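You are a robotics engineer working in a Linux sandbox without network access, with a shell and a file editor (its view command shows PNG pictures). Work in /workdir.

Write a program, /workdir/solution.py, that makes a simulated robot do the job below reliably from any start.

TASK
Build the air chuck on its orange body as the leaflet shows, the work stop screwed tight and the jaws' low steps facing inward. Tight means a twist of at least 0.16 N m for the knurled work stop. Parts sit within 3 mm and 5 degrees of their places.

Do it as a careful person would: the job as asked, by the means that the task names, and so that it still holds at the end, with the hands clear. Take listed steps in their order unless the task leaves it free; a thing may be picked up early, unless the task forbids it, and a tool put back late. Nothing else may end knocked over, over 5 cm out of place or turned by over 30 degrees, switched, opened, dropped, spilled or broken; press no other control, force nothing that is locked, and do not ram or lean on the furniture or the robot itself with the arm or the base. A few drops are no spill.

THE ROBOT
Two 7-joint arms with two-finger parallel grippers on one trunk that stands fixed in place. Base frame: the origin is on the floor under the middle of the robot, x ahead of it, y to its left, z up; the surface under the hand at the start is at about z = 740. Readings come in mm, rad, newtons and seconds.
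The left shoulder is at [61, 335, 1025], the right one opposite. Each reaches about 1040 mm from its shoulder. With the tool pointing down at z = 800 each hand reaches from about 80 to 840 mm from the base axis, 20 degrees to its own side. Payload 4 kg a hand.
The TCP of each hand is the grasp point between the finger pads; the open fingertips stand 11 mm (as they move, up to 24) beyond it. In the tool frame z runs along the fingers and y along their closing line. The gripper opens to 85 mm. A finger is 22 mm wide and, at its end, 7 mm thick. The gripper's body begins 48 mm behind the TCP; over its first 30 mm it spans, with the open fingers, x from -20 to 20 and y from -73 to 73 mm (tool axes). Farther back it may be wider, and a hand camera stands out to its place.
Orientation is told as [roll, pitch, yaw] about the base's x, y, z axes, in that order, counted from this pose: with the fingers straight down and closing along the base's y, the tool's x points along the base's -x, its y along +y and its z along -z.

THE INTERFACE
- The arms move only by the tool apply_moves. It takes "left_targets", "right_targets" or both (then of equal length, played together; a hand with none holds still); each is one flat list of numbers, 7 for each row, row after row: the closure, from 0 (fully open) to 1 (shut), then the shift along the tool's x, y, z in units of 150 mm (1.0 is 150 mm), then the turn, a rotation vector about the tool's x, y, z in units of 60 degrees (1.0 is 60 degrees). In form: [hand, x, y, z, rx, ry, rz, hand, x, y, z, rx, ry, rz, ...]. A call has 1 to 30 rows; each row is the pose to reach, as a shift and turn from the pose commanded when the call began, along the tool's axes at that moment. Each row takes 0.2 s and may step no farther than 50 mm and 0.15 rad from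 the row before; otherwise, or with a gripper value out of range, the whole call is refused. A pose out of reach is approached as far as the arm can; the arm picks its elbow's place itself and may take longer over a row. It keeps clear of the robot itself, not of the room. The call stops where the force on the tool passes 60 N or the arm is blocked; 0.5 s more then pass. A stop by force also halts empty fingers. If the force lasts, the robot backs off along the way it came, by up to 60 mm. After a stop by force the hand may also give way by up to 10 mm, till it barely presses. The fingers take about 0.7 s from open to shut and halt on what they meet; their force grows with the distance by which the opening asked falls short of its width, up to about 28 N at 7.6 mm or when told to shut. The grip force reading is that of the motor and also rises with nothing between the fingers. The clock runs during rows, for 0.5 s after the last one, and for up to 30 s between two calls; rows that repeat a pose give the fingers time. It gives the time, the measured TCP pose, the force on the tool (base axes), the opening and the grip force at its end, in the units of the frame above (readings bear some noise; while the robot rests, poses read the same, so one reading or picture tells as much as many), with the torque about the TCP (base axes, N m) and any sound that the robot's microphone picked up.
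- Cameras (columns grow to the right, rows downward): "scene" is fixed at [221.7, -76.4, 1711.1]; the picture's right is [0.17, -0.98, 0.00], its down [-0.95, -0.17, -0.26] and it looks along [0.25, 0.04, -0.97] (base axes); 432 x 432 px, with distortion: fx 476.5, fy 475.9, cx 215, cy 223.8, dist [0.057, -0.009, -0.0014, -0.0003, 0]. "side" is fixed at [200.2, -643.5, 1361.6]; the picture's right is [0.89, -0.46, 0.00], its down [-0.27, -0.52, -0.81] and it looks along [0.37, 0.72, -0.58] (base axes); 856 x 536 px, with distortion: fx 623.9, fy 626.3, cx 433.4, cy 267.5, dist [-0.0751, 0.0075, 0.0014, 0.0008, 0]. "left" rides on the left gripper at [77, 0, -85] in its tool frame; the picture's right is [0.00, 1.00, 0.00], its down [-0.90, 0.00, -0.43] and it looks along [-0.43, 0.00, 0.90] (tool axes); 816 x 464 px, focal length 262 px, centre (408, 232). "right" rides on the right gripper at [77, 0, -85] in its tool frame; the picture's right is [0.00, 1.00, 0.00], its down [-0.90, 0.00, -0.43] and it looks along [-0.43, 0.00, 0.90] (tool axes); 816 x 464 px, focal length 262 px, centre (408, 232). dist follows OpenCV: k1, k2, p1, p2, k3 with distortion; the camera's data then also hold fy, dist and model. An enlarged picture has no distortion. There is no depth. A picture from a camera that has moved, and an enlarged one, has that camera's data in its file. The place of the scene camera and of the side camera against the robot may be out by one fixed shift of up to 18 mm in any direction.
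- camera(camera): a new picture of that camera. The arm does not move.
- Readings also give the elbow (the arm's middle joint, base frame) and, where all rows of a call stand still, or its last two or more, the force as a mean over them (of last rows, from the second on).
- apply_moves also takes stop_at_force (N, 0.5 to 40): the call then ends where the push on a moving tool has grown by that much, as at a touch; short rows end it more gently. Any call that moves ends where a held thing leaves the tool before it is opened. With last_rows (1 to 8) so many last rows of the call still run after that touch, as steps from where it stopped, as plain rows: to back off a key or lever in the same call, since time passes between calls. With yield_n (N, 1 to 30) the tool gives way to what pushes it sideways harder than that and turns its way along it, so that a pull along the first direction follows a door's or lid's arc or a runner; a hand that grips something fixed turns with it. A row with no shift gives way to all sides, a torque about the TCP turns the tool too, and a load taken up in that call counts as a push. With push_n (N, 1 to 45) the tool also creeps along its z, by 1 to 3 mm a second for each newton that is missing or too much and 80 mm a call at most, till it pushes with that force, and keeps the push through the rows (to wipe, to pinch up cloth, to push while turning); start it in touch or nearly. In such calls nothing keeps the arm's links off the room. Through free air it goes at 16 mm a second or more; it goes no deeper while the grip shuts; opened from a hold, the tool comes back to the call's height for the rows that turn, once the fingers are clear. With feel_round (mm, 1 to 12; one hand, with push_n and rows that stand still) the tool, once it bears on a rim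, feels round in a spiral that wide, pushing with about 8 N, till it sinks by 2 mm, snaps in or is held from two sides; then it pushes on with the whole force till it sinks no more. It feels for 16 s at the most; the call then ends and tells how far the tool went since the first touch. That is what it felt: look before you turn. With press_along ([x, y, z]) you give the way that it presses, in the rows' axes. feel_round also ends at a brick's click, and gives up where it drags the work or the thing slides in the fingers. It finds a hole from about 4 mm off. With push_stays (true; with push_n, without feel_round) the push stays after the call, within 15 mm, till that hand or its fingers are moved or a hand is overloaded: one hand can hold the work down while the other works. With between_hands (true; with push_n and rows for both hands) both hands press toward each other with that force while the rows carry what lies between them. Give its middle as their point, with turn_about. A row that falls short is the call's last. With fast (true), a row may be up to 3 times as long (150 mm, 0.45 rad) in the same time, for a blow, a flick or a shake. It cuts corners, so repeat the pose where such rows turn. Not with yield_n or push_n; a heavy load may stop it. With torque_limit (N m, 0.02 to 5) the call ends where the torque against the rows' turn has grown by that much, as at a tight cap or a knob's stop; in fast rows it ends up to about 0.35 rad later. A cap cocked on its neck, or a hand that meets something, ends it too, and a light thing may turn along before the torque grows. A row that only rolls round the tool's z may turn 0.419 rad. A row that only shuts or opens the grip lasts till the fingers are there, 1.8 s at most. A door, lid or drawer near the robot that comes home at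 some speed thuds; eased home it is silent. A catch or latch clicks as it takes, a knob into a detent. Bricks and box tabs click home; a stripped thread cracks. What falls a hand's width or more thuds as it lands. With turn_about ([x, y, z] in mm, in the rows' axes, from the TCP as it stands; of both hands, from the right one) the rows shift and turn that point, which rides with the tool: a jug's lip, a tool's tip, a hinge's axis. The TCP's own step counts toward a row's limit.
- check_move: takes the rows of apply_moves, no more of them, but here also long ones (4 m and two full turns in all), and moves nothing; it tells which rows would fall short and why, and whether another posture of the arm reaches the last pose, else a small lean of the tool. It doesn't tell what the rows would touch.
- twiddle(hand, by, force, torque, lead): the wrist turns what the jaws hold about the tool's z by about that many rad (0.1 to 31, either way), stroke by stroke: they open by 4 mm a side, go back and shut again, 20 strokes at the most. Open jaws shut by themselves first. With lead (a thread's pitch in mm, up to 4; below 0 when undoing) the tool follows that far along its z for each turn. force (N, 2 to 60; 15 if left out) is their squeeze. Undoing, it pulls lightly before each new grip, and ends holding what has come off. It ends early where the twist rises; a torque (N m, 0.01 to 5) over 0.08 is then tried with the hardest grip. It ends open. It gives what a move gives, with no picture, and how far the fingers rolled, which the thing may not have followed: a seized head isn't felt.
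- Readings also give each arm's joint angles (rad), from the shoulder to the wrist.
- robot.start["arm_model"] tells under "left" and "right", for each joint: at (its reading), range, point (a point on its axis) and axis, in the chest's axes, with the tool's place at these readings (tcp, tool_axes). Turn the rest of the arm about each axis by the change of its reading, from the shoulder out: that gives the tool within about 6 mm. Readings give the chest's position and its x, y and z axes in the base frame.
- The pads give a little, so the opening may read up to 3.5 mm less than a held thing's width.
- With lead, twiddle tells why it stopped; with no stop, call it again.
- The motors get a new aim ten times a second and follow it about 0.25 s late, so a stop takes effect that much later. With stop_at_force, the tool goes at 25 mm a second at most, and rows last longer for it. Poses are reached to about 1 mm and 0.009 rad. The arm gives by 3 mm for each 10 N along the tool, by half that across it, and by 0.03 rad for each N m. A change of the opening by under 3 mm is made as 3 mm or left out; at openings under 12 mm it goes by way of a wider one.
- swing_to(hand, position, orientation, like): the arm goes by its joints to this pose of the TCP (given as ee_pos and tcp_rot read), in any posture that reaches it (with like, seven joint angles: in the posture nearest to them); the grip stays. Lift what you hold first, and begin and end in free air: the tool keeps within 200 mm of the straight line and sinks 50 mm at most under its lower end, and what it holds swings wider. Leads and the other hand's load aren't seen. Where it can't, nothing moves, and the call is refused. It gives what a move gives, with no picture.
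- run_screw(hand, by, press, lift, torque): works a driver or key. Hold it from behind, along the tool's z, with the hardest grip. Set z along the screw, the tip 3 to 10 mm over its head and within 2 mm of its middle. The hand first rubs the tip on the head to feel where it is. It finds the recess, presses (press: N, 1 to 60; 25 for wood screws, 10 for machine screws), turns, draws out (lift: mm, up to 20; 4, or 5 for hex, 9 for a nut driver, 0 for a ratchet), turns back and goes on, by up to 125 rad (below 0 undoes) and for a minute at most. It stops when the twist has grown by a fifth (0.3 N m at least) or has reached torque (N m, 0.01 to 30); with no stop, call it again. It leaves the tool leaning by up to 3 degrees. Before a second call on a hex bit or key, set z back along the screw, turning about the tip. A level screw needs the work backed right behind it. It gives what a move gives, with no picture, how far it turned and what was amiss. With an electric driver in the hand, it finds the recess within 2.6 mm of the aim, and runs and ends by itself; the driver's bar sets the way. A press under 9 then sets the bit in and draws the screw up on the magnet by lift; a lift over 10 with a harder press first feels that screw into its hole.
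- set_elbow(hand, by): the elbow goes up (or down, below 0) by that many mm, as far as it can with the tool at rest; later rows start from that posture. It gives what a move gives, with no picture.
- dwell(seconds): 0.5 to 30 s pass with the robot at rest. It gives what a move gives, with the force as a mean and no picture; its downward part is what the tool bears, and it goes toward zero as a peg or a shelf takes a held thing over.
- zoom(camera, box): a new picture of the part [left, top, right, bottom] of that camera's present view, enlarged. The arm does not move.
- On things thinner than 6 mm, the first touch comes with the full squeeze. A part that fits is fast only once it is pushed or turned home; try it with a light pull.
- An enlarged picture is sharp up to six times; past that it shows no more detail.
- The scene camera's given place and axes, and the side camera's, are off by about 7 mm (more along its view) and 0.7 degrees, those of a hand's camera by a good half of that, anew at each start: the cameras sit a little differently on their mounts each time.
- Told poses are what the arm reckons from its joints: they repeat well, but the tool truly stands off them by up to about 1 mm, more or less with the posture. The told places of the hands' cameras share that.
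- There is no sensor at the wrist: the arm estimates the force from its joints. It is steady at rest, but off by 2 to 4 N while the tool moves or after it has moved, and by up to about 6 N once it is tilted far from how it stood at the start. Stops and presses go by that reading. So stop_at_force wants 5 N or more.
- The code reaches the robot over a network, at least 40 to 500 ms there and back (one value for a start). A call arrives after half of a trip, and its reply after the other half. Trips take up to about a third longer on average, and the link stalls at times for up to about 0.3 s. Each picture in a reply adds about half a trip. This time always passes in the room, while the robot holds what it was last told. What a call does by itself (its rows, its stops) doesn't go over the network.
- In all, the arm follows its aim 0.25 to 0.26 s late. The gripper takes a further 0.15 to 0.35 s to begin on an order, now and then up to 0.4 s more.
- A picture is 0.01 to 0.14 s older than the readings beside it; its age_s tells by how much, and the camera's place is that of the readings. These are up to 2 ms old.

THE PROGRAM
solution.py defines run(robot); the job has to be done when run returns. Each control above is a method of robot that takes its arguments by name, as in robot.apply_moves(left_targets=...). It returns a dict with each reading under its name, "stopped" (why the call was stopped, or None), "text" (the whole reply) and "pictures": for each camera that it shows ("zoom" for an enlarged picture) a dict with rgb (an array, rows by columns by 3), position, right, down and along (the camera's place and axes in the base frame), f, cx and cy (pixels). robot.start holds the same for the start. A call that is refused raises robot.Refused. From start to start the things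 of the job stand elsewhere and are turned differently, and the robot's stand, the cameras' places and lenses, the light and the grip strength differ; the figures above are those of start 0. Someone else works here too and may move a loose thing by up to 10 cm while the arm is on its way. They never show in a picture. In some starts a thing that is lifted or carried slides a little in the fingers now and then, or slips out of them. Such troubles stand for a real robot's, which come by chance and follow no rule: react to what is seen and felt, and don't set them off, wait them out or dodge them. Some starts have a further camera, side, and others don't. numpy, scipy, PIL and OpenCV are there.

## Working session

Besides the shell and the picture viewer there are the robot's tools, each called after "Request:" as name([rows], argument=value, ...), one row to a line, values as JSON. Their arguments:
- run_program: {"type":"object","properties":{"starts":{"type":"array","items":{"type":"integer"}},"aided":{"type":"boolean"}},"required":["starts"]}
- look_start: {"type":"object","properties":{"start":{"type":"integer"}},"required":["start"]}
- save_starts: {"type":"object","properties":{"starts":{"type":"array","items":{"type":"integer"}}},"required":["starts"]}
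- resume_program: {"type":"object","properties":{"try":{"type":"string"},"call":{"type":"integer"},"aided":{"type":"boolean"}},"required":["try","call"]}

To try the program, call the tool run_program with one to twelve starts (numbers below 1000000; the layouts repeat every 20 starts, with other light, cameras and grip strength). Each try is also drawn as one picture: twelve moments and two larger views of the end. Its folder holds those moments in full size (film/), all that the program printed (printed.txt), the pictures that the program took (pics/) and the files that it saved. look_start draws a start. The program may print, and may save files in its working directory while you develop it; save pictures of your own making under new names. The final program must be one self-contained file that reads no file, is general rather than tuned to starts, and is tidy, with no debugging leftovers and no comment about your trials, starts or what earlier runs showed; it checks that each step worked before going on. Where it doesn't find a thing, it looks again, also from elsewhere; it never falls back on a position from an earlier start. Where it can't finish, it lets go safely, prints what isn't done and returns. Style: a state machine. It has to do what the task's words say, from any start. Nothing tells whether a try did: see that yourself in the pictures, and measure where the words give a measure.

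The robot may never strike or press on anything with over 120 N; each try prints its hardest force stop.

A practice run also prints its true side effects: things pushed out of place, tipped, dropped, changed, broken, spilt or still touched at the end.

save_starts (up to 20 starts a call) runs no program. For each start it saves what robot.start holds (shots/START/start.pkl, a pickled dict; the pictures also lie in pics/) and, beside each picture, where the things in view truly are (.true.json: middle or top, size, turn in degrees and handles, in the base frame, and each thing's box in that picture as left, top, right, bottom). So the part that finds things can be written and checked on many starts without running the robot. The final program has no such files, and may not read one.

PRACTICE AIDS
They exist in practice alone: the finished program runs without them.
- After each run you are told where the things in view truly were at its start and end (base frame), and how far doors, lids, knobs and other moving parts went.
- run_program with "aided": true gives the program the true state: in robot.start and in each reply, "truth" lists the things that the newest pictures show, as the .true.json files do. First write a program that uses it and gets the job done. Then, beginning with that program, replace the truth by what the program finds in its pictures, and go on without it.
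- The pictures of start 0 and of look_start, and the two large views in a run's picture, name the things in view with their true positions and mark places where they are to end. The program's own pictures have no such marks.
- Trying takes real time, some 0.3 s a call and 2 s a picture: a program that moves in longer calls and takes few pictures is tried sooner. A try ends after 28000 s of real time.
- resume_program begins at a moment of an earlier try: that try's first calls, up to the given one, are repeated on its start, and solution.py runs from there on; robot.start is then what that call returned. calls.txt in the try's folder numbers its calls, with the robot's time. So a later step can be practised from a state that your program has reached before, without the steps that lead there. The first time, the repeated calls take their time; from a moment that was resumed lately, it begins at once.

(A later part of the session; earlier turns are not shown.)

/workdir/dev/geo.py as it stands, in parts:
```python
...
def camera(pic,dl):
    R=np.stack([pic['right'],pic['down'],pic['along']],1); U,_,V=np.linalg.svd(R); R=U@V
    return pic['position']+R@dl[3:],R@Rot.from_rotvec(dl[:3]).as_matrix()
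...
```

```bash
cd /workdir && cat src/e_job.py; cat dev/trace.py; cat dev/build.py; tail -50 solution.py
```

```text
# --------------------------------------------------------------------------------------- job

@dataclass
class Kind:
    """A kind of part and how it is handled.  Heights on the chuck count from the table."""
    shape: Shape
    width: float        # between the pads
    tips: float         # fingertips above the part's foot
    grips: int          # ways round in which the fingers take it
    seats: list         # in the body's frame
    entry: float        # height of the part's foot where it meets the chuck
    hover: float        # height of the part's foot for the last look


def jaw_seats(radius, height):
    return [upright(0, 0, 0, k * TAU / 3) @ pose((radius, 0, height)) for k in range(3)]


KINDS = [Kind(PISTON, 20, 19.5, 12, [upright(0, 0, 30)], 77.3, 92),
         Kind(MASTER_JAW, 14, 18.5, 2, jaw_seats(JAW_CIRCLE, 30), 46, 62),
         Kind(COVER, 33.8, 15.5, 6, [upright(0, 0, 46)], 67, 92),
         Kind(WORK_STOP, 32, 2.5, 12, [upright(0, 0, 70)], 77.3, 92),
         Kind(TOP_JAW, 18, 9, 2, jaw_seats(JAW_CIRCLE + 3, 60), 68, 96)]
THREAD_PITCH = 1.25
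TIGHTENING = 0.25       # N m; the task asks for at least 0.16
SEEN = 0.55             # share of its edges by which a thing counts as seen
ON_TABLE = (0.01, 0.01, 0.3, 10, 10, 1.5)


def turns_of(shape, step):
    """Turns about its axis that cover all looks of a shape."""
    return np.arange(0, shape.period or step, step)


def aligned(goal, actual, shape):
    """Of the poses in which a shape looks as at the goal, the one nearest to the actual pose."""
    turn = yaw_of(inverse(goal) @ actual)
    return goal @ upright(0, 0, 0, turn - wrap(turn, shape.period) if shape.period else turn)


@dataclass
class Move:
    """Taking one part with one hand, to a seat or (seat None) to another spot on the table."""
    arm: Arm
    part: Fit
    grip: np.ndarray            # the tool in the part's frame
    margin: float               # room for each finger
    goal: np.ndarray
    seat: int = None
    cost: float = 0.0


class Job:
    """The state machine: each state is a method that returns the next one."""

    def __init__(self, robot):
        self.robot = robot
        self.arms = [Arm(robot, "left"), Arm(robot, "right")]
        self.table = 740.0
        self.body = None
        self.body_seen_by = {}
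        self.loose = []
        self.seated = {}            # (index of the kind, index of the seat): fit
        self.move = None
        self.faults = 0

    def run(self):
        state = self.calibrate
        while state:
            try:
                state = state()
            except (Fault, self.robot.Refused) as fault:
                print(f"{state.__name__}: {fault}")
                state = self.recover if state != self.recover else None

    # what is known

    @property
    def step(self):
        """The index of the first kind that still has a free seat."""
        return next((i for i in range(len(KINDS)) if self.free_seats(i)), None)

    @property
    def kind(self):
        return KINDS[self.step]

    def free_seats(self, step):
        return [i for i in range(len(KINDS[step].seats)) if (step, i) not in self.seated]

    def chuck(self):
        return [self.body, *self.seated.values()]

    def missing(self):
        """The shapes of which fewer are known than the chuck still needs."""
        return [kind.shape for i, kind in enumerate(KINDS)
                if sum(part.shape is kind.shape for part in self.loose) < len(self.free_seats(i))]

    def forget(self, part):
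        self.loose = [other for other in self.loose if other is not part]

    # getting about

    def take_turn(self, arm):
        """Gets the other hand out of this one's way."""
        other = self.arms[arm is self.arms[0]]
        rest = pointing_down(400, other.side * 400, self.table + 290, other.yaw)
        if norm(other.position - rest[:3, 3]) > 60:
            other.rise_to(self.table + 180)
            other.go(other.wound(rest[:3, 3], np.clip(other.twist(other.tool), 0.5, 3.5)), 48)

    def travel(self, arm, target, hanging=25.0):
        """Up, across and down, clear of what stands on the table.  The hand, with what it holds,
        hangs that far below the TCP."""
        self.take_turn(arm)
        way = np.linspace(arm.position[:2], target[:2, 3], 30)
        over_chuck = self.body is None or np.linalg.norm(way - self.body.pose[:2, 3], axis=1).min() < 150
        tallest = max([fit.pose[2, 3] + fit.shape.height for fit in self.chuck()] if self.body else [self.table + 80])
        level = (tallest if over_chuck else self.table + 40) + hanging + 14
        arm.rise_to(level)
        if target[2, 3] < level - 2:
            arm.go(arm.leaning(shifted(target, (0, 0, level - target[2, 3]))))
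            arm.go(target, 10, stop_at_force=10)
        else:
            arm.go(target)

    def vantages(self):
        """Yields hands that overlook the table, each time from another place."""
        for arm in self.arms:
            if arm.position[2] > self.table + 250:
                yield arm
        for x, y, turn in ((590, 150, 0), (420, 170, 0), (560, 340, 0.5), (480, 20, 0.8), (400, 360, 0), (620, 230, 1.3)):
            for arm in self.arms[::-1]:
                spot = (x, arm.side * y, self.table + 310)
                self.travel(arm, arm.leaning(pointing_down(*spot, arm.side * turn)))
                yield arm

    def identify(self, arm, spot, shapes, reach):
        """The best fit of any of the shapes standing near a spot on the table."""
        view = arm.zoom(spot, max(shape.radius for shape in shapes) + reach, self.chuck() if self.body else ())
        fits = [view.search([Fit(shape, upright(*spot[:2], self.table, turn)) for turn in turns_of(shape, 0.2)],
                            reach, (0.005, 0.005, 0.3, 15, 15, 10 if shape is BODY else 2)) for shape in shapes]
        return max(fits, key=view.evidence)

    # states: getting ready

    def calibrate(self):
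        for arm in self.arms:
            arm.calibrate()
        return self.find_body

    def find_body(self):
        for arm in self.vantages():
            for spot in TableMap(arm.look(), self.table, 40).orange_spots():
                fit = self.identify(arm, spot, [BODY], 45)
                if fit.score > 0.7:
                    self.body, self.table = fit, fit.pose[2, 3]
                    return self.survey
        raise Fault("the orange body is not to be seen")

    def level(self, arm):
        """Looks at the body from two sides: the lean that turns with the hand is the camera's."""
        sights = []
        for twist in (0.5, 0.5 + np.pi):
            over = arm.wound(self.body.middle + (0, 0, 115), twist)
            self.travel(arm, arm.leaning(over @ pose((-20, 0, 0))))
            view = arm.zoom(self.body.middle, 80, self.seated.values())
            fit = view.search([self.body], 10, (0.03, 0.03, 0.05, 8, 8, 8))
            if fit.score < SEEN:
                raise Fault(f"the {arm.name} camera does not show the body clearly")
            sights.append((arm.tool.copy(), inverse(view.camera) @ fit.pose, lean_of(fit.pose)))
        (first, _, lean), (_, _, opposite) = sights
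        arm.mount = turned(arm.mount, (opposite - lean) / 2 @ first[:3, :3], finger_pads(OPEN).middle)
        one, other = (tool @ arm.mount @ seen for tool, seen, _ in sights)
        between = inverse(one) @ other
        self.body_seen_by[arm.name] = one @ pose(between[:3, 3] / 2, turn_of(between) / 2)
        self.body = Fit(BODY, self.body_seen_by[arm.name])
        self.table = self.body.pose[2, 3]

    def survey(self):
        """Looks over the table till every part that is still needed has been seen."""
        for arm in self.vantages():
            view = arm.look()
            spots = TableMap(view, self.table, 15).loose_spots(self.body.middle, self.chuck() + self.loose)
            for spot, radius in sorted(spots, key=lambda found: norm(found[0] - self.body.middle)):
                foot = view.on_level(view.project(spot), self.table)
                if view.hidden(foot[None], self.loose, 4)[0]:
                    continue
                shapes = [COVER] if radius > 30 else [PISTON, MASTER_JAW, WORK_STOP, TOP_JAW]
                fit = self.identify(arm, spot, shapes, 22)
                if fit.score > SEEN:
                    self.loose = [part for part in self.loose if norm(part.middle - fit.middle) > 18] + [fit]
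                if not self.missing():
                    return self.choose
        if self.kind.shape not in [part.shape for part in self.loose]:
            raise Fault(f"no {self.kind.shape.name} is to be seen")
        return self.choose

    # states: choosing

    def room(self, part, tool, width):
        """How far each finger can stand off the part and still clear everything else."""
        near = [other for other in self.chuck() + self.loose
                if other is not part and norm(other.middle - part.middle) < other.shape.radius + 130]
        points = apply(tool, hand_points(width))
        gaps = [other.shape.distance(apply(inverse(other.pose), points)).min() for other in near]
        return min(gaps + [20])

    def strain(self, arm, tool):
        """What speaks against a pose: the arm near its full stretch, the wrist near its stops."""
        twist = arm.twist(tool)
        return max(0, arm.stretch(tool) - 680) / 20 + 8 * max(0, 0.25 - twist, twist - 5.9)

    def pickups(self, part):
        """The ways to take a part, as moves that have no goal yet."""
        kind = self.kind
        for turn in np.arange(kind.grips) * TAU / kind.grips:
            grip = pointing_down(0, 0, kind.tips + tip_reach(kind.width), turn)
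            tool = part.pose @ grip
            room = self.room(part, tool, kind.width)
            behind = max(0, tool[0, 0]) * max(0, tool[0, 3] - self.body.pose[0, 3] + 60) / 40
            for arm in self.arms:
                above = shifted(tool, (0, 0, 45))
                lean = tilt_of(inverse(above) @ arm.leaning(above))
                if room > 1 and arm.reaches(arm.leaning(above)) and lean < 0.25:
                    cost = 0.5 * max(0, 12 - room) + behind + 20 * lean + self.strain(arm, arm.leaning(above))
                    yield Move(arm, part, grip, np.clip(room / 2, 2, 6), None, None, cost), lean > 0

    def placings(self, move):
        """The ways to bring a part that is taken like this to a free seat."""
        arm, kind = move.arm, self.kind
        period = kind.shape.period or TAU / 12
        for seat in self.free_seats(self.step):
            for turn in np.arange(0, TAU - 0.01, period):
                goal = self.body.pose @ kind.seats[seat] @ upright(0, 0, 0, turn)
                tool = goal @ move.grip
                above = shifted(tool, (0, 0, self.table + kind.hover + 8 - goal[2, 3]))
                if arm.reaches(above):
                    winding = abs(arm.twist(tool) - arm.twist(move.part.pose @ move.grip))
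                    outward = tool[:2, 0] @ (goal[:2, 3] - self.body.pose[:2, 3]) > 10
                    cost = self.strain(arm, above) + 0.25 * winding + 0.7 * outward
                    cost += norm(goal[:2, 3] - move.part.pose[:2, 3]) / 300 + 0.4 * (arm.name not in self.body_seen_by)
                    yield replace(move, goal=goal, seat=seat, cost=move.cost + cost)

    def free_spot(self, part):
        """A clear spot on the table before the chuck, within reach of both hands."""
        middle = self.body.pose[:2, 3]
        spots = [middle + radius * np.array([np.cos(angle), np.sin(angle)])
                 for radius in (135, 165, 195) for angle in np.arange(1.75, 4.6, 0.12)]
        others = [other for other in self.chuck() + self.loose if other is not part]

        def merit(spot):
            gap = min(norm(other.middle[:2] - spot) - other.shape.radius for other in others) - part.shape.radius
            stretch = max(arm.stretch(pointing_down(*spot, self.table + 80)) for arm in self.arms)
            return min(gap, 45) - max(0, stretch - 660) - max(0, 330 + part.shape.radius - spot[0])
        return max(spots, key=merit)

    def choose(self):
        if self.step is None:
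            return self.finish
        parts = [part for part in self.loose if part.shape is self.kind.shape]
        if not parts:
            return self.survey
        pickups = [found for part in parts for found in self.pickups(part)]
        moves = [move for pickup, leans in pickups if not leans for move in self.placings(pickup)]
        if not moves and pickups:
            move = min((pickup for pickup, _ in pickups), key=lambda pickup: pickup.cost)
            spot = self.free_spot(move.part)
            tool = move.arm.wound((*spot, 0), np.clip(move.arm.twist(move.part.pose @ move.grip), 0.5, 5.5))
            moves = [replace(move, goal=upright(*spot, self.table, yaw_of(tool @ inverse(move.grip))))]
        if not moves:
            raise Fault(f"no {self.kind.shape.name} can be taken where it stands")
        self.move = min(moves, key=lambda move: move.cost)
        if self.move.arm.name not in self.body_seen_by:
            self.level(self.move.arm)
        return self.pick

    # states: handling a part

    def pick(self):
        move, kind, arm = self.move, self.kind, self.move.arm
        self.forget(move.part)
        arm.asked = kind.width + 2 * move.margin
        clear = max(kind.shape.height, 40) + 12 - kind.tips
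        self.travel(arm, arm.leaning(shifted(move.part.pose @ move.grip, (0, 0, clear))))
        view = arm.zoom(move.part.middle, kind.shape.radius + 8, self.chuck())
        fit = view.search([move.part], 12, ON_TABLE)
        if fit.score < SEEN:
            raise Fault(f"the {kind.shape.name} is no longer where it was")
        move.part = Fit(kind.shape, aligned(fit.pose, move.part.pose, kind.shape))
        target = arm.leaning(move.part.pose @ move.grip)
        if norm(target[:2, 3] - arm.position[:2]) > 2.5:
            arm.go(arm.leaning(shifted(target, (0, 0, clear))))
        arm.go(target, 5, stop_at_force=8)
        arm.set_fingers(SHUT)
        self.check_hold()
        move.grip = inverse(move.part.pose) @ arm.tool
        return self.carry

    def check_hold(self):
        if not -5 < self.move.arm.opening - self.kind.width < 2.5:
            raise Fault(f"the fingers do not hold the {self.kind.shape.name}")

    def carry(self):
        move = self.move
        height = self.kind.hover if move.seat is not None else 25
        above = shifted(move.goal, (0, 0, self.table + height - move.goal[2, 3]))
        self.travel(move.arm, above @ move.grip, move.grip[2, 3])
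        self.check_hold()
        return self.aim

    def aim(self):
        """Measures the part in the fingers and the chuck below it with the same camera."""
        move, shape, arm = self.move, self.kind.shape, self.move.arm
        expected = arm.tool @ inverse(move.grip)
        view = arm.zoom(apply(expected, shape.middle), shape.radius + 6)
        held = view.refine(shape, expected, (0.01, 0.1, 0.02, 3, 0.5, 3), arm.tool, 2.5)
        if held.score < SEEN:
            raise Fault(f"the {shape.name} is not to be seen in the fingers")
        move.grip = inverse(held.pose) @ arm.tool
        if move.seat is not None:
            view = arm.zoom(self.body.middle, 75, [held, *self.seated.values()])
            body = view.refine(BODY, self.body_seen_by[arm.name], (0.002, 0.002, 0.002, 0.7, 0.7, 0.4), slack=2)
            move.goal = (body.pose if body.score > SEEN else self.body_seen_by[arm.name]) @ self.kind.seats[move.seat]
        move.goal = aligned(move.goal, held.pose, shape)
        return self.insert

    def above_goal(self, height):
        return self.move.goal @ pose((0, 0, height)) @ self.move.grip

    def gap(self):
        """How far the held part's foot is above its goal."""
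        return (inverse(self.move.goal) @ self.move.arm.tool @ inverse(self.move.grip))[2, 3]

    def insert(self):
        move, kind, arm = self.move, self.kind, self.move.arm
        entry = kind.entry - kind.seats[move.seat][2, 3] if move.seat is not None else 0
        arm.go(self.above_goal(self.gap() - 2))
        arm.go(self.above_goal(entry + 3), 5, stop_at_force=8)
        screwed = kind.shape is WORK_STOP and move.seat is not None
        depth = entry if screwed else 0
        arm.approach(self.above_goal(depth - 2), 2.5, stop_at_force=10)
        self.check_hold()
        if self.gap() > depth + 1.2:
            raise Fault(f"the {kind.shape.name} does not go in")
        return self.screw if screwed else self.release

    def screw(self):
        arm = self.move.arm
        for _ in range(3):
            arm.read(self.robot.twiddle(hand=arm.name, by=25.0, force=20, torque=TIGHTENING, lead=THREAD_PITCH))
            if self.gap() < 0.8:
                break
        return self.release

    def release(self):
        move, kind, arm = self.move, self.kind, self.move.arm
        arm.set_fingers(kind.width + 6)
        arm.go(self.above_goal(kind.shape.height + 10 - kind.tips), 10)
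        return self.check

    def check(self):
        move, shape = self.move, self.kind.shape
        view = move.arm.zoom(apply(move.goal, shape.middle), shape.radius + 6, self.chuck())
        fit = view.refine(shape, move.goal, (0.05, 0.05, 0.05, 2, 2, 2), slack=2)
        miss = inverse(move.goal) @ fit.pose
        if fit.score < SEEN or norm(miss[:3, 3]) > 2 or norm(turn_of(miss)) > 0.06:
            raise Fault(f"the {shape.name} is not in its place")
        if move.seat is None:
            self.loose.append(fit)
        else:
            self.seated[self.step, move.seat] = Fit(shape, move.goal)
        self.move = None
        return self.choose

    def recover(self):
        return None

    def finish(self):
        for arm in self.arms:
            self.take_turn(arm)
        print("The chuck is built.")


def run(robot):
    Job(robot).run()


# ---- development tracing (not part of the final program)
import pickle, time
np.set_printoptions(precision=2, suppress=True, linewidth=200)
_LOG = []
_STATE = ['']
def _wrap(cls, name, after):
    f = getattr(cls, name)
    def g(self, *a, **k):
        r = f(self, *a, **k); after(self, r, *a, **k); return r
    g.__name__ = name
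    setattr(cls, name, g)
_SKIP = ('left_', 'right_', 'chest', 'clock', 'left joints allow', 'right joints allow')
def _read(s, r, reply):
    h = s.name
    print('   %s t%.1f' % (h[0], reply['clock']), s.position, 'yaw%.3f' % s.yaw, 'lean', 1000 * lean_of(s.tool @ DOWN)[:2], 'w', s.opening, reply[h + '_grip_force'], 'F', reply[h + '_ft_force'], 'Mz', reply[h + '_moment'][2], 'q7 %.2f' % reply[h + '_joint angles'][6],
          reply['stopped'] or '', [l for l in reply['text'].split('\n') if l and not l.startswith(_SKIP)] or '')
_wrap(Arm, 'read', _read)
def _view(s, v, picture, screens=()):
    v.tag = len(_LOG)
    _LOG.append(dict(pic={k: x for k, x in picture.items() if k != 'rgb'}, png=cv2.imencode('.png', picture['rgb'])[1], camera=v.camera, arm=s.name, tool=s.tool.copy(), opening=s.opening, state=_STATE[0], fits=[], screens=[(f.shape.name, f.pose) for f in v.screens]))
_wrap(Arm, 'view', _view)
_DEPTH = [0]
def _fitlog(name):
    f = getattr(View, name)
    def g(self, *a, **k):
        _DEPTH[0] += 1
        try: r = f(self, *a, **k)
        finally: _DEPTH[0] -= 1
        if not _DEPTH[0] and hasattr(self, 'tag'):
            nm = getattr(r.shape, 'name', 'pads'); start = a[1] if name == 'refine' else None
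            _LOG[self.tag]['fits'].append((nm, r.pose, r.score, start))
            fr = r.pose @ DOWN if nm == 'pads' else r.pose
            print('      #%d %s %.2f ev%.0f' % (self.tag, nm, r.score, self.evidence(r) if nm != 'pads' else 0), r.pose[:3, 3], 'yaw %.1f tilt %.1f' % (np.degrees(yaw_of(fr)), np.degrees(tilt_of(fr))),
                  *(('d', (r.pose - start)[:3, 3], np.degrees(turn_of(r.pose @ inverse(start)))) if start is not None else ()))
        return r
    setattr(View, name, g)
_fitlog('refine'); _fitlog('search')
def _state(name):
    f = getattr(Job, name)
    def g(self, *a, **k):
        _STATE[0] = name
        m = self.move
        print('==', name, (m.arm.name, m.part.shape.name, m.seat) if m else '', 'cpu %.0f' % time.process_time())
        try: return f(self, *a, **k)
        finally:
            if self.move and name in ('insert', 'screw'): print('      gap %.2f' % self.gap(), 'miss', (inverse(self.move.goal) @ self.move.arm.tool @ inverse(self.move.grip))[:2, 3])
    g.__name__ = name
    setattr(Job, name, g)
for _n in _STATES: _state(_n)
_run = run
def run(robot):
    try: _run(robot)
    finally: pickle.dump(_LOG, open('log.pkl', 'wb'))
import glob,sys,re
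src=''.join(open(f).read() for f in sorted(glob.glob('/workdir/src/*.py')))
src=re.sub(r'\n{4,}','\n\n\n',src)
if 'final' not in sys.argv:
    job=src[src.index('class Job'):]
    states=sorted(set(re.findall(r'self\.(\w+)',' '.join(re.findall(r'(?:return|state =) (self\.\w+(?: if .* else self\.\w+)?)\n',job))))&set(re.findall(r'def (\w+)\(self\):',job))-{'step','kind','gap'}|{'level'})
    src+='\n\n_STATES = %r\n'%states+open('/workdir/dev/trace.py').read()
    for f in sys.argv[1:]: src+='\n\n'+open(f).read()
open('/workdir/solution.py','w').write(src)
compile(src,'solution.py','exec'); print(len(src.split('\n')),'lines')
        if fit.score < SEEN or norm(miss[:3, 3]) > 2 or norm(turn_of(miss)) > 0.06:
            raise Fault(f"the {shape.name} is not in its place")
        if move.seat is None:
            self.loose.append(fit)
        else:
            self.seated[self.step, move.seat] = Fit(shape, move.goal)
        self.move = None
        return self.choose

    def recover(self):
        return None

    def finish(self):
        for arm in self.arms:
            self.take_turn(arm)
        print("The chuck is built.")


def run(robot):
    Job(robot).run()


def run(robot):
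    np.set_printoptions(precision=3, suppress=True)
    class A(Arm):
        def __init__(s):
            s.robot, s.name, s.side, s.yaw, s.asked = robot, 'right', -1, 0.0, 47
            s.read(robot.start)
    a = A()
    def show(tag):
        r = a.reply
        print(tag, a.position, 'yaw %.3f' % yaw_of(a.tool @ DOWN), 'w', a.opening, r['right_grip_force'], 'F', r['right_ft_force'], 'Mz', r['right_moment'][2], 'q7', r['right_joint angles'][6],
              [l for l in r['text'].split('\n') if l and not l.startswith(('left', 'right_', 'right joints', 'chest', 'clock'))])
    def roll(by, n=1, **k):
        a.read(robot.apply_moves(right_targets=sum([[1 - a.asked / 85, 0, 0, 0, 0, 0, by * min(1, (i + 1) / n) / (np.pi / 3)] for i in range(n + 2)], []), **k))
    for torque in (0.25, 0.4):
        a.read(robot.twiddle(hand='right', by=25.0, force=20, torque=torque, lead=1.25)); show('tw %.2f' % torque)
        a.asked = 45; roll(-0.3, 2); show('back'); roll(0.05); show('free fwd')
        a.asked = 0; roll(0); show('shut')
        for k in range(7):
            roll(0.004); show(' fwd')
        roll(-0.028); show('zero')
        for k in range(8):
            roll(-0.006); show(' rev')
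        roll(-0.1, 3); show(' rev more')
        a.asked = 45; roll(0)
    for torque in (0.6, 0.9, 1.5):
        a.read(robot.twiddle(hand='right', by=25.0, force=20, torque=torque, lead=1.25)); show('tw %.2f' % torque)
    print(robot.check_move(right_targets=[0.5,0,0,-1,0,0,0, 0.5,0,0,-1,0,0,-2, 0.5,0,0,-1,0,1.5,0, 0.5,5,0,-1,0,0,0])['text'])
    r = robot.check_move(right_targets=[0.5,0,0,-1,0,0,0, 0.5,0,0,-1,0,0,-2]); print(r)
```

```bash
cd /workdir && ls runs/007_start1 && sed -n 118,140p runs/007_start1/calls.txt | cut -c1-200
```

```text
calls.txt
film
film.png
log.pkl
pics
printed.txt
solution.py
118 199.1 s apply_moves
119 201.0 s apply_moves
120 203.4 s apply_moves
121 203.5 s zoom
122 203.9 s zoom
123 205.5 s apply_moves
124 207.0 s apply_moves
125 208.6 s apply_moves
126 272.5 s twiddle
127 333.1 s twiddle
128 334.4 s apply_moves
129 336.6 s apply_moves
```

Request:
resume_program(try="007_start1", call=127)

```text
start 1: the program ran to its end; ended at 669 s after 49 calls; force stops 0; side effects: none; picture: runs/008_start1/film.png
truly, at the start (base frame, mm): chuck piston middle [412.0, 97.0, 759.0], turned 13.0 degrees; chuck cover middle [473.0, 228.0, 752.0], turned 17.0 degrees; master jaw middle [412.0, 11.0, 759.0], turned 65.0 degrees; stepped top jaw middle [357.0, 49.0, 760.0], turned -35.0 degrees; master jaw middle [534.0, -249.0, 759.0], turned 98.0 degrees; stepped top jaw middle [411.0, -96.0, 760.0], turned -131.0 degrees; master jaw middle [656.0, 127.0, 759.0], turned 38.0 degrees; stepped top jaw middle [487.0, -128.0, 760.0], turned 161.0 degrees; knurled work stop middle [362.0, 234.0, 747.0], turned 84.0 degrees; soft jaw pack middle [415.0, 472.0, 750.0], turned -4.0 degrees; air chuck leaflet middle [813.0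, 41.0, 873.0], turned -91.0 degrees; brown sample mailer right inner wall middle [400.0, 571.0, 741.0], turned to 0.0 degrees (shut 90.0, open 0.0)
truly, at the end (base frame, mm): chuck piston middle [535.0, 30.0, 788.0], turned 12.0 degrees; chuck cover middle [535.0, 30.0, 798.0], turned 30.0 degrees; master jaw middle [516.0, -3.0, 789.0], turned 60.0 degrees; stepped top jaw middle [357.0, 49.0, 760.0], turned -35.0 degrees; master jaw middle [516.0, 63.0, 789.0], turned 120.0 degrees; stepped top jaw middle [411.0, -96.0, 760.0], turned -131.0 degrees; master jaw middle [573.0, 30.0, 789.0], turned 0.0 degrees; stepped top jaw middle [487.0, -128.0, 760.0], turned 161.0 degrees; knurled work stop middle [535.0, 30.0, 817.0], turned -74.0 degrees; air chuck leaflet middle [813.0, 41.0, 873.0], turned -91.0 degrees; soft jaw pack middle [415.0, 472.0, 750.0], turned -4.0 degrees; brown sample mailer right inner wall middle [400.0, 571.0, 741.0], turned to 0.0 degrees (shut 90.0, open 0.0); brown sample mailer right wall top middle [400.0, 604.0, 741.0], turned to 0.0 degrees (shut 90.0, open 0.0); brown sample mailer right outer wall middle [400.0, 638.0, 741.0], turned to -0.0 degrees (shut 90.0, open 0.0); brown sample mailer right front ear middle [314.0, 647.0, 741.0], turned to -0.0 degrees (shut 90.0, open 0.0); brown sample mailer right back ear middle [485.0, 647.0, 741.0], turned to 0.0 degrees (shut 90.0, open 0.0)
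truly, parts that move: brown sample mailer right inner wall turns from 90 (shut) to 0 (open) degrees: 0 at the start, 0 to 0 on the way, 0 at the end; brown sample mailer right wall top turns from 90 (shut) to 0 (open) degrees: 0 at the start, 0 to 0 on the way, 0 at the end; brown sample mailer right outer wall turns from 90 (shut) to 0 (open) degrees: -0 at the start, -0 to -0 on the way, -0 at the end; brown sample mailer right front ear turns from 90 (shut) to 0 (open) degrees: -0 at the start, -0 to -0 on the way, -0 at the end; brown sample mailer right back ear turns from 90 (shut) to 0 (open) degrees: 0 at the start, 0 to 0 on the way, 0 at the end; brown sample mailer right lid wing turns from 90 (shut) to 0 (open) degrees: 0 at the start, 0 to 0 on the way, 0 at the end
34.2  30.3 837.4] yaw 1.943 w 44.7 0.1 F [0.3, -0.5, 1.2] Mz 0.03 q7 -1.669 []
free fwd [534.3  30.2 837.2] yaw 1.892 w 44.7 0.1 F [-0.6, -0.6, -0.1] Mz 0.06 q7 -1.712 []
shut [534.6  30.3 837.4] yaw 1.890 w 31.3 24.9 F [0.6, -0.5, -0.3] Mz -0.01 q7 -1.712 []
 fwd [534.6  30.3 837.4] yaw 1.890 w 31.3 24.7 F [0.8, -0.3, 0.0] Mz -0.05 q7 -1.714 []
 fwd [534.6  30.4 837.4] yaw 1.883 w 31.3 24.4 F [0.1, -0.6, -0.2] Mz 0.07 q7 -1.719 []
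 fwd [534.6  30.4 837.4] yaw 1.883 w 31.3 24.9 F [-0.6, -0.8, -0.3] Mz 0.03 q7 -1.719 []
 fwd [534.6  30.3 837.4] yaw 1.876 w 31.3 25.1 F [-0.5, -1.1, -0.4] Mz 0.06 q7 -1.724 []
 fwd [534.6  30.3 837.4] yaw 1.874 w 31.3 24.5 F [-0.7, -1.3, -0.4] Mz 0.02 q7 -1.726 []
 fwd [534.6  30.4 837.4] yaw 1.869 w 31.3 24.7 F [-0.4, -1.0, -0.8] Mz 0.05 q7 -1.731 []
 fwd [534.6  30.4 837.3] yaw 1.867 w 31.3 24.9 F [-0.8, -1.3, -0.7] Mz -0.02 q7 -1.731 []
zero [534.6  30.3 837.4] yaw 1.880 w 31.3 25.0 F [-0.4, -1.3, -0.6] Mz -0.33 q7 -1.721 []
 rev [534.6  30.3 837.4] yaw 1.888 w 31.3 24.9 F [-0.3, -1.2, -1.2] Mz -0.33 q7 -1.714 []
 rev [534.6  30.3 837.4] yaw 1.890 w 31.3 24.7 F [-0.5, -1.5, -1.1] Mz -0.23 q7 -1.712 []
 rev [534.6  30.4 837.4] yaw 1.901 w 31.3 25.0 F [-0.1, -1.4, -1.2] Mz -0.29 q7 -1.703 []
 rev [534.6  30.4 837.4] yaw 1.901 w 31.3 24.8 F [0.1, -1.3, -1.2] Mz -0.25 q7 -1.703 []
 rev [534.6  30.4 837.4] yaw 1.911 w 31.3 24.3 F [0.6, -0.8, -0.8] Mz -0.27 q7 -1.693 []
 rev [534.6  30.4 837.4] yaw 1.913 w 31.3 24.8 F [0.7, -1.1, -0.8] Mz -0.19 q7 -1.691 []
 rev [534.6  30.4 837.4] yaw 1.923 w 31.3 25.1 F [-0.1, -1.0, -1.3] Mz -0.27 q7 -1.684 []
 rev [534.6  30.4 837.4] yaw 1.932 w 31.3 25.0 F [-0.2, -0.8, -1.3] Mz -0.25 q7 -1.676 []
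 rev more [534.6  30.5 837.4] yaw 2.028 w 31.3 25.0 F [0.1, -1.4, -0.9] Mz -0.12 q7 -1.599 []
tw 0.60 [534.7  32.  837.6] yaw 0.667 w 46.8 0.1 F [1.0, -1.3, 0.2] Mz 0.09 q7 -2.787 ['fingers rolled: 13.963', 'strokes: 5']
tw 0.90 [535.3  29.8 837.7] yaw 0.508 w 48.1 0.0 F [-0.5, 0.4, -0.5] Mz 0.02 q7 -2.925 ['fingers rolled: 12.741', 'strokes: 5']
tw 1.50 [534.5  31.6 838.9] yaw 1.644 w 48.1 0.1 F [-0.1, 0.4, 0.1] Mz 0.19 q7 -1.939 ['fingers rolled: 8.046', 'strokes: 5', 'stopped: it turns too hard, or the strokes slip, at about 0.45 N m']
right hand would fall short: row 3, 4 (row 3: joint 6 at its end (1 is at the shoulder); short by 0.0 mm and 0.681 rad; another posture of the arm reaches the last pose)
{'stopped': None, 'text': 'every row is in reach', 'every row is in reach': '', 'pictures': {}}
```

```bash
cd /workdir && cat runs/008_start1/printed.txt | cut -c1-220
```

```text
tw 0.25 [533.9  31.2 837.1] yaw 2.445 w 47.2 0.0 F [-0.1, 0.2, 0.2] Mz -0.06 q7 -1.236 ['fingers rolled: 5.166', 'strokes: 4', 'stopped: the twist at the wrist rose to the torque asked for']
back [534.   31.2 837. ] yaw 2.745 w 44.3 0.0 F [0.9, -1.7, -0.3] Mz 0.0 q7 -0.976 []
free fwd [533.6  31.3 837.2] yaw 2.698 w 44.3 0.0 F [0.7, 0.1, -1.0] Mz 0.1 q7 -1.016 []
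shut [533.5  31.1 837.4] yaw 2.698 w 31.9 24.4 F [-0.6, -0.9, -0.6] Mz 0.15 q7 -1.018 []
 fwd [533.5  31.1 837.4] yaw 2.698 w 31.9 25.3 F [-0.6, -1.1, -0.9] Mz 0.17 q7 -1.018 []
 fwd [533.5  31.  837.4] yaw 2.697 w 31.9 24.4 F [0.0, -0.4, -1.3] Mz 0.33 q7 -1.019 []
 fwd [533.5  31.  837.4] yaw 2.693 w 31.9 24.7 F [0.2, 0.0, -1.2] Mz 0.32 q7 -1.023 []
 fwd [533.5  31.  837.4] yaw 2.688 w 31.9 24.8 F [0.2, 0.1, -1.3] Mz 0.34 q7 -1.025 []
 fwd [533.5  31.  837.4] yaw 2.684 w 31.9 24.9 F [0.1, 0.2, -1.1] Mz 0.32 q7 -1.028 []
 fwd [533.5  31.  837.3] yaw 2.681 w 31.9 24.7 F [0.1, 0.0, -1.2] Mz 0.33 q7 -1.031 []
 fwd [533.5  31.  837.4] yaw 2.678 w 31.9 24.8 F [0.1, 0.2, -1.3] Mz 0.31 q7 -1.035 []
zero [533.5  30.9 837.4] yaw 2.688 w 31.9 25.0 F [0.1, 0.4, -1.6] Mz -0.08 q7 -1.025 []
 rev [533.4  30.9 837.4] yaw 2.700 w 31.9 24.2 F [-0.8, -0.1, -1.2] Mz -0.07 q7 -1.014 []
 rev [533.6  31.  837.4] yaw 2.705 w 31.9 25.2 F [-1.1, -0.8, -1.4] Mz -0.01 q7 -1.009 []
 rev [533.6  30.9 837.4] yaw 2.709 w 31.9 24.9 F [-0.8, -0.6, -1.3] Mz -0.04 q7 -1.005 []
 rev [533.5  30.9 837.4] yaw 2.715 w 31.9 25.0 F [-0.5, -0.2, -1.1] Mz -0.02 q7 -1.002 []
 rev [533.5  30.9 837.4] yaw 2.721 w 31.9 25.2 F [-0.5, -0.5, -1.1] Mz -0.02 q7 -0.997 []
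 rev [533.5  30.9 837.4] yaw 2.726 w 31.9 25.5 F [-0.5, -0.6, -1.2] Mz -0.02 q7 -0.991 []
 rev [533.5  30.9 837.4] yaw 2.731 w 31.9 24.4 F [-0.6, -0.8, -0.9] Mz -0.02 q7 -0.988 []
 rev [533.4  30.9 837.4] yaw 2.738 w 31.9 24.4 F [-0.7, -0.5, -1.2] Mz -0.02 q7 -0.981 []
 rev more [533.7  30.8 837.5] yaw 2.843 w 31.5 24.6 F [-1.3, -3.0, 0.5] Mz 0.1 q7 -0.895 []
tw 0.40 [534.6  30.  837.2] yaw 1.639 w 48.1 0.1 F [1.2, -0.2, 0.9] Mz 0.19 q7 -1.93 ['fingers rolled: 7.173', 'strokes: 5', 'stopped: the twist at the wrist rose to the torque asked for']
back [534.2  30.3 837.4] yaw 1.943 w 44.7 0.1 F [0.3, -0.5, 1.2] Mz 0.03 q7 -1.669 []
free fwd [534.3  30.2 837.2] yaw 1.892 w 44.7 0.1 F [-0.6, -0.6, -0.1] Mz 0.06 q7 -1.712 []
shut [534.6  30.3 837.4] yaw 1.890 w 31.3 24.9 F [0.6, -0.5, -0.3] Mz -0.01 q7 -1.712 []
 fwd [534.6  30.3 837.4] yaw 1.890 w 31.3 24.7 F [0.8, -0.3, 0.0] Mz -0.05 q7 -1.714 []
 fwd [534.6  30.4 837.4] yaw 1.883 w 31.3 24.4 F [0.1, -0.6, -0.2] Mz 0.07 q7 -1.719 []
 fwd [534.6  30.4 837.4] yaw 1.883 w 31.3 24.9 F [-0.6, -0.8, -0.3] Mz 0.03 q7 -1.719 []
 fwd [534.6  30.3 837.4] yaw 1.876 w 31.3 25.1 F [-0.5, -1.1, -0.4] Mz 0.06 q7 -1.724 []
 fwd [534.6  30.3 837.4] yaw 1.874 w 31.3 24.5 F [-0.7, -1.3, -0.4] Mz 0.02 q7 -1.726 []
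 fwd [534.6  30.4 837.4] yaw 1.869 w 31.3 24.7 F [-0.4, -1.0, -0.8] Mz 0.05 q7 -1.731 []
 fwd [534.6  30.4 837.3] yaw 1.867 w 31.3 24.9 F [-0.8, -1.3, -0.7] Mz -0.02 q7 -1.731 []
zero [534.6  30.3 837.4] yaw 1.880 w 31.3 25.0 F [-0.4, -1.3, -0.6] Mz -0.33 q7 -1.721 []
 rev [534.6  30.3 837.4] yaw 1.888 w 31.3 24.9 F [-0.3, -1.2, -1.2] Mz -0.33 q7 -1.714 []
 rev [534.6  30.3 837.4] yaw 1.890 w 31.3 24.7 F [-0.5, -1.5, -1.1] Mz -0.23 q7 -1.712 []
 rev [534.6  30.4 837.4] yaw 1.901 w 31.3 25.0 F [-0.1, -1.4, -1.2] Mz -0.29 q7 -1.703 []
 rev [534.6  30.4 837.4] yaw 1.901 w 31.3 24.8 F [0.1, -1.3, -1.2] Mz -0.25 q7 -1.703 []
 rev [534.6  30.4 837.4] yaw 1.911 w 31.3 24.3 F [0.6, -0.8, -0.8] Mz -0.27 q7 -1.693 []
 rev [534.6  30.4 837.4] yaw 1.913 w 31.3 24.8 F [0.7, -1.1, -0.8] Mz -0.19 q7 -1.691 []
 rev [534.6  30.4 837.4] yaw 1.923 w 31.3 25.1 F [-0.1, -1.0, -1.3] Mz -0.27 q7 -1.684 []
 rev [534.6  30.4 837.4] yaw 1.932 w 31.3 25.0 F [-0.2, -0.8, -1.3] Mz -0.25 q7 -1.676 []
 rev more [534.6  30.5 837.4] yaw 2.028 w 31.3 25.0 F [0.1, -1.4, -0.9] Mz -0.12 q7 -1.599 []
tw 0.60 [534.7  32.  837.6] yaw 0.667 w 46.8 0.1 F [1.0, -1.3, 0.2] Mz 0.09 q7 -2.787 ['fingers rolled: 13.963', 'strokes: 5']
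tw 0.90 [535.3  29.8 837.7] yaw 0.508 w 48.1 0.0 F [-0.5, 0.4, -0.5] Mz 0.02 q7 -2.925 ['fingers rolled: 12.741', 'strokes: 5']
tw 1.50 [534.5  31.6 838.9] yaw 1.644 w 48.1 0.1 F [-0.1, 0.4, 0.1] Mz 0.19 q7 -1.939 ['fingers rolled: 8.046', 'strokes: 5', 'stopped: it turns too hard, or the strokes slip, at about 0.45 N m']
right hand would fall short: row 3, 4 (row 3: joint 6 at its end (1 is at the shoulder); short by 0.0 mm and 0.681 rad; another posture of the arm reaches the last pose)
{'stopped': None, 'text': 'every row is in reach', 'every row is in reach': '', 'pictures': {}}
```

```bash
cd /workdir && cat > solution.py <<'EOF'
import numpy as np
def run(robot):
    def truth(tag, r):
        t = robot.camera(camera='right')
        s = [x for x in (t.get('truth') or []) if 'work stop' in str(x)]
        print(tag, r['right_ee_pos'], r['stopped'], [l for l in r['text'].split('\n') if l.startswith(('fingers', 'strokes', 'sound', 'heard'))], s or t.get('truth'))
    truth('start', robot.start)
    for torque in (0.05, 0.1, 0.16, 0.2, 0.25, 0.3, 0.35, 0.35, 0.4, 0.45):
        r = robot.twiddle(hand='right', by=25.0, force=20, torque=torque, lead=1.25)
        truth('tw %.2f' % torque, r)
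    r = robot.twiddle(hand='right', by=-0.5, force=20, lead=-1.25)
    truth('undo', r)
EOF
```

```text
(no output)
```

Request:
resume_program(try="007_start1", call=127, aided=true)

```text
start 1: the program ran to its end; ended at 653 s after 23 calls; force stops 0; side effects: none; picture: runs/009_start1/film.png
truly, at the start (base frame, mm): chuck piston middle [412.0, 97.0, 759.0], turned 13.0 degrees; chuck cover middle [473.0, 228.0, 752.0], turned 17.0 degrees; master jaw middle [412.0, 11.0, 759.0], turned 65.0 degrees; stepped top jaw middle [357.0, 49.0, 760.0], turned -35.0 degrees; master jaw middle [534.0, -249.0, 759.0], turned 98.0 degrees; stepped top jaw middle [411.0, -96.0, 760.0], turned -131.0 degrees; master jaw middle [656.0, 127.0, 759.0], turned 38.0 degrees; stepped top jaw middle [487.0, -128.0, 760.0], turned 161.0 degrees; knurled work stop middle [362.0, 234.0, 747.0], turned 84.0 degrees; soft jaw pack middle [415.0, 472.0, 750.0], turned -4.0 degrees; air chuck leaflet middle [813.0, 41.0, 873.0], turned -91.0 degrees; brown sample mailer right inner wall middle [400.0, 571.0, 741.0], turned to 0.0 degrees (shut 90.0, open 0.0)
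truly, at the end (base frame, mm): chuck cover middle [535.0, 30.0, 798.0], turned 30.0 degrees; master jaw middle [516.0, -3.0, 789.0], turned 60.0 degrees; stepped top jaw middle [357.0, 49.0, 760.0], turned -35.0 degrees; master jaw middle [516.0, 63.0, 789.0], turned 120.0 degrees; stepped top jaw middle [411.0, -96.0, 760.0], turned -131.0 degrees; master jaw middle [573.0, 30.0, 789.0], turned 0.0 degrees; stepped top jaw middle [487.0, -128.0, 760.0], turned 161.0 degrees; knurled work stop middle [535.0, 30.0, 817.0], turned -58.0 degrees; air chuck leaflet middle [813.0, 41.0, 873.0], turned -91.0 degrees; soft jaw pack middle [415.0, 472.0, 750.0], turned -4.0 degrees; brown sample mailer right inner wall middle [400.0, 571.0, 741.0], turned to 0.0 degrees (shut 90.0, open 0.0); brown sample mailer right wall top middle [400.0, 604.0, 741.0], turned to 0.0 degrees (shut 90.0, open 0.0); brown sample mailer right outer wall middle [400.0, 638.0, 741.0], turned to -0.0 degrees (shut 90.0, open 0.0); brown sample mailer right front ear middle [314.0, 647.0, 741.0], turned to -0.0 degrees (shut 90.0, open 0.0); brown sample mailer right back ear middle [485.0, 647.0, 741.0], turned to 0.0 degrees (shut 90.0, open 0.0); brown sample mailer right lid wing middle [573.0, 658.0, 741.0], turned to 0.0 degrees (shut 90.0, open 0.0)
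truly, parts that move: brown sample mailer right inner wall turns from 90 (shut) to 0 (open) degrees: 0 at the start, 0 to 0 on the way, 0 at the end; brown sample mailer right wall top turns from 90 (shut) to 0 (open) degrees: 0 at the start, 0 to 0 on the way, 0 at the end; brown sample mailer right outer wall turns from 90 (shut) to 0 (open) degrees: -0 at the start, -0 to -0 on the way, -0 at the end; brown sample mailer right front ear turns from 90 (shut) to 0 (open) degrees: -0 at the start, -0 to -0 on the way, -0 at the end; brown sample mailer right back ear turns from 90 (shut) to 0 (open) degrees: 0 at the start, 0 to 0 on the way, 0 at the end; brown sample mailer right lid wing turns from 90 (shut) to 0 (open) degrees: 0 at the start, 0 to 0 on the way, 0 at the end
 rolled: 0.035', 'strokes: 2'] [{'name': 'knurled work stop', 'centre': [535.0, 30.0, 817.0], 'size': [31.0, 31.0, 14.0], 'yaw': -57.0, 'tilt': 0, 'foot_top_z': [810.0, 824.0]}]
tw 0.16 [535.9, 29.8, 837.3] the twist at the wrist rose to the torque asked for ['fingers rolled: 0.035', 'strokes: 2'] [{'name': 'knurled work stop', 'centre': [535.0, 30.0, 817.0], 'size': [31.0, 31.0, 14.0], 'yaw': -61.0, 'tilt': 0, 'foot_top_z': [810.0, 824.0]}]
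tw 0.20 [535.8, 29.8, 837.4] the twist at the wrist rose to the torque asked for ['fingers rolled: 0.035', 'strokes: 2'] [{'name': 'knurled work stop', 'centre': [535.0, 30.0, 817.0], 'size': [31.0, 31.0, 14.0], 'yaw': -65.0, 'tilt': 0, 'foot_top_z': [810.0, 824.0]}]
tw 0.25 [536.0, 29.4, 837.6] the twist at the wrist rose to the torque asked for ['fingers rolled: 0.035', 'strokes: 2'] [{'name': 'knurled work stop', 'centre': [535.0, 30.0, 817.0], 'size': [31.0, 31.0, 14.0], 'yaw': -71.0, 'tilt': 0, 'foot_top_z': [810.0, 824.0]}]
tw 0.30 [536.1, 29.0, 837.6] the twist at the wrist rose to the torque asked for ['fingers rolled: 0.035', 'strokes: 2'] [{'name': 'knurled work stop', 'centre': [535.0, 30.0, 817.0], 'size': [31.0, 31.0, 14.0], 'yaw': -74.0, 'tilt': 0, 'foot_top_z': [810.0, 824.0]}]
tw 0.35 [534.7, 30.8, 836.9] the twist at the wrist rose to the torque asked for ['fingers rolled: 6.423', 'strokes: 8'] [{'name': 'knurled work stop', 'centre': [535.0, 30.0, 817.0], 'size': [31.0, 31.0, 14.0], 'yaw': -74.0, 'tilt': 0, 'foot_top_z': [810.0, 824.0]}]
tw 0.35 [534.6, 31.4, 837.2] the twist at the wrist rose to the torque asked for ['fingers rolled: 1.03', 'strokes: 2'] [{'name': 'knurled work stop', 'centre': [535.0, 30.0, 817.0], 'size': [31.0, 31.0, 14.0], 'yaw': -74.0, 'tilt': 0, 'foot_top_z': [810.0, 824.0]}]
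tw 0.40 [533.9, 29.6, 836.8] None ['fingers rolled: 13.788', 'strokes: 5'] [{'name': 'knurled work stop', 'centre': [535.0, 30.0, 817.0], 'size': [31.0, 31.0, 14.0], 'yaw': -74.0, 'tilt': 0, 'foot_top_z': [810.0, 824.0]}]
tw 0.45 [534.9, 30.5, 837.3] it turns too hard, or the strokes slip, at about 0.42 N m ['fingers rolled: 8.727', 'strokes: 5'] [{'name': 'knurled work stop', 'centre': [535.0, 30.0, 817.0], 'size': [31.0, 31.0, 14.0], 'yaw': -74.0, 'tilt': 0, 'foot_top_z': [810.0, 824.0]}]
undo [534.8, 30.5, 837.4] None ['fingers rolled: -0.506', 'strokes: 1'] [{'name': 'knurled work stop', 'centre': [535.0, 30.0, 817.0], 'size': [31.0, 31.0, 14.0], 'yaw': -58.0, 'tilt': 0, 'foot_top_z': [810.0, 824.0]}]
```

```bash
cd /workdir && cat runs/009_start1/printed.txt | cut -c1-260 | head -4
```

```text
start [534.5, 30.2, 837.2] None ['fingers rolled: 12.566', 'strokes: 5'] [{'name': 'knurled work stop', 'centre': [535.0, 30.0, 818.0], 'size': [31.0, 31.0, 14.0], 'yaw': -120.0, 'tilt': 0, 'foot_top_z': [811.0, 825.0]}]
tw 0.05 [535.6, 30.1, 837.0] the twist at the wrist rose to the torque asked for ['fingers rolled: 4.712', 'strokes: 4'] [{'name': 'knurled work stop', 'centre': [535.0, 30.0, 817.0], 'size': [31.0, 31.0, 14.0], 'yaw': -51.0, 'tilt': 0, 'foot_top_z': [810.0, 8
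tw 0.10 [535.7, 30.0, 837.2] the twist at the wrist rose to the torque asked for ['fingers rolled: 0.035', 'strokes: 2'] [{'name': 'knurled work stop', 'centre': [535.0, 30.0, 817.0], 'size': [31.0, 31.0, 14.0], 'yaw': -57.0, 'tilt': 0, 'foot_top_z': [810.0, 8
tw 0.16 [535.9, 29.8, 837.3] the twist at the wrist rose to the torque asked for ['fingers rolled: 0.035', 'strokes: 2'] [{'name': 'knurled work stop', 'centre': [535.0, 30.0, 817.0], 'size': [31.0, 31.0, 14.0], 'yaw': -61.0, 'tilt': 0, 'foot_top_z': [810.0, 8
```

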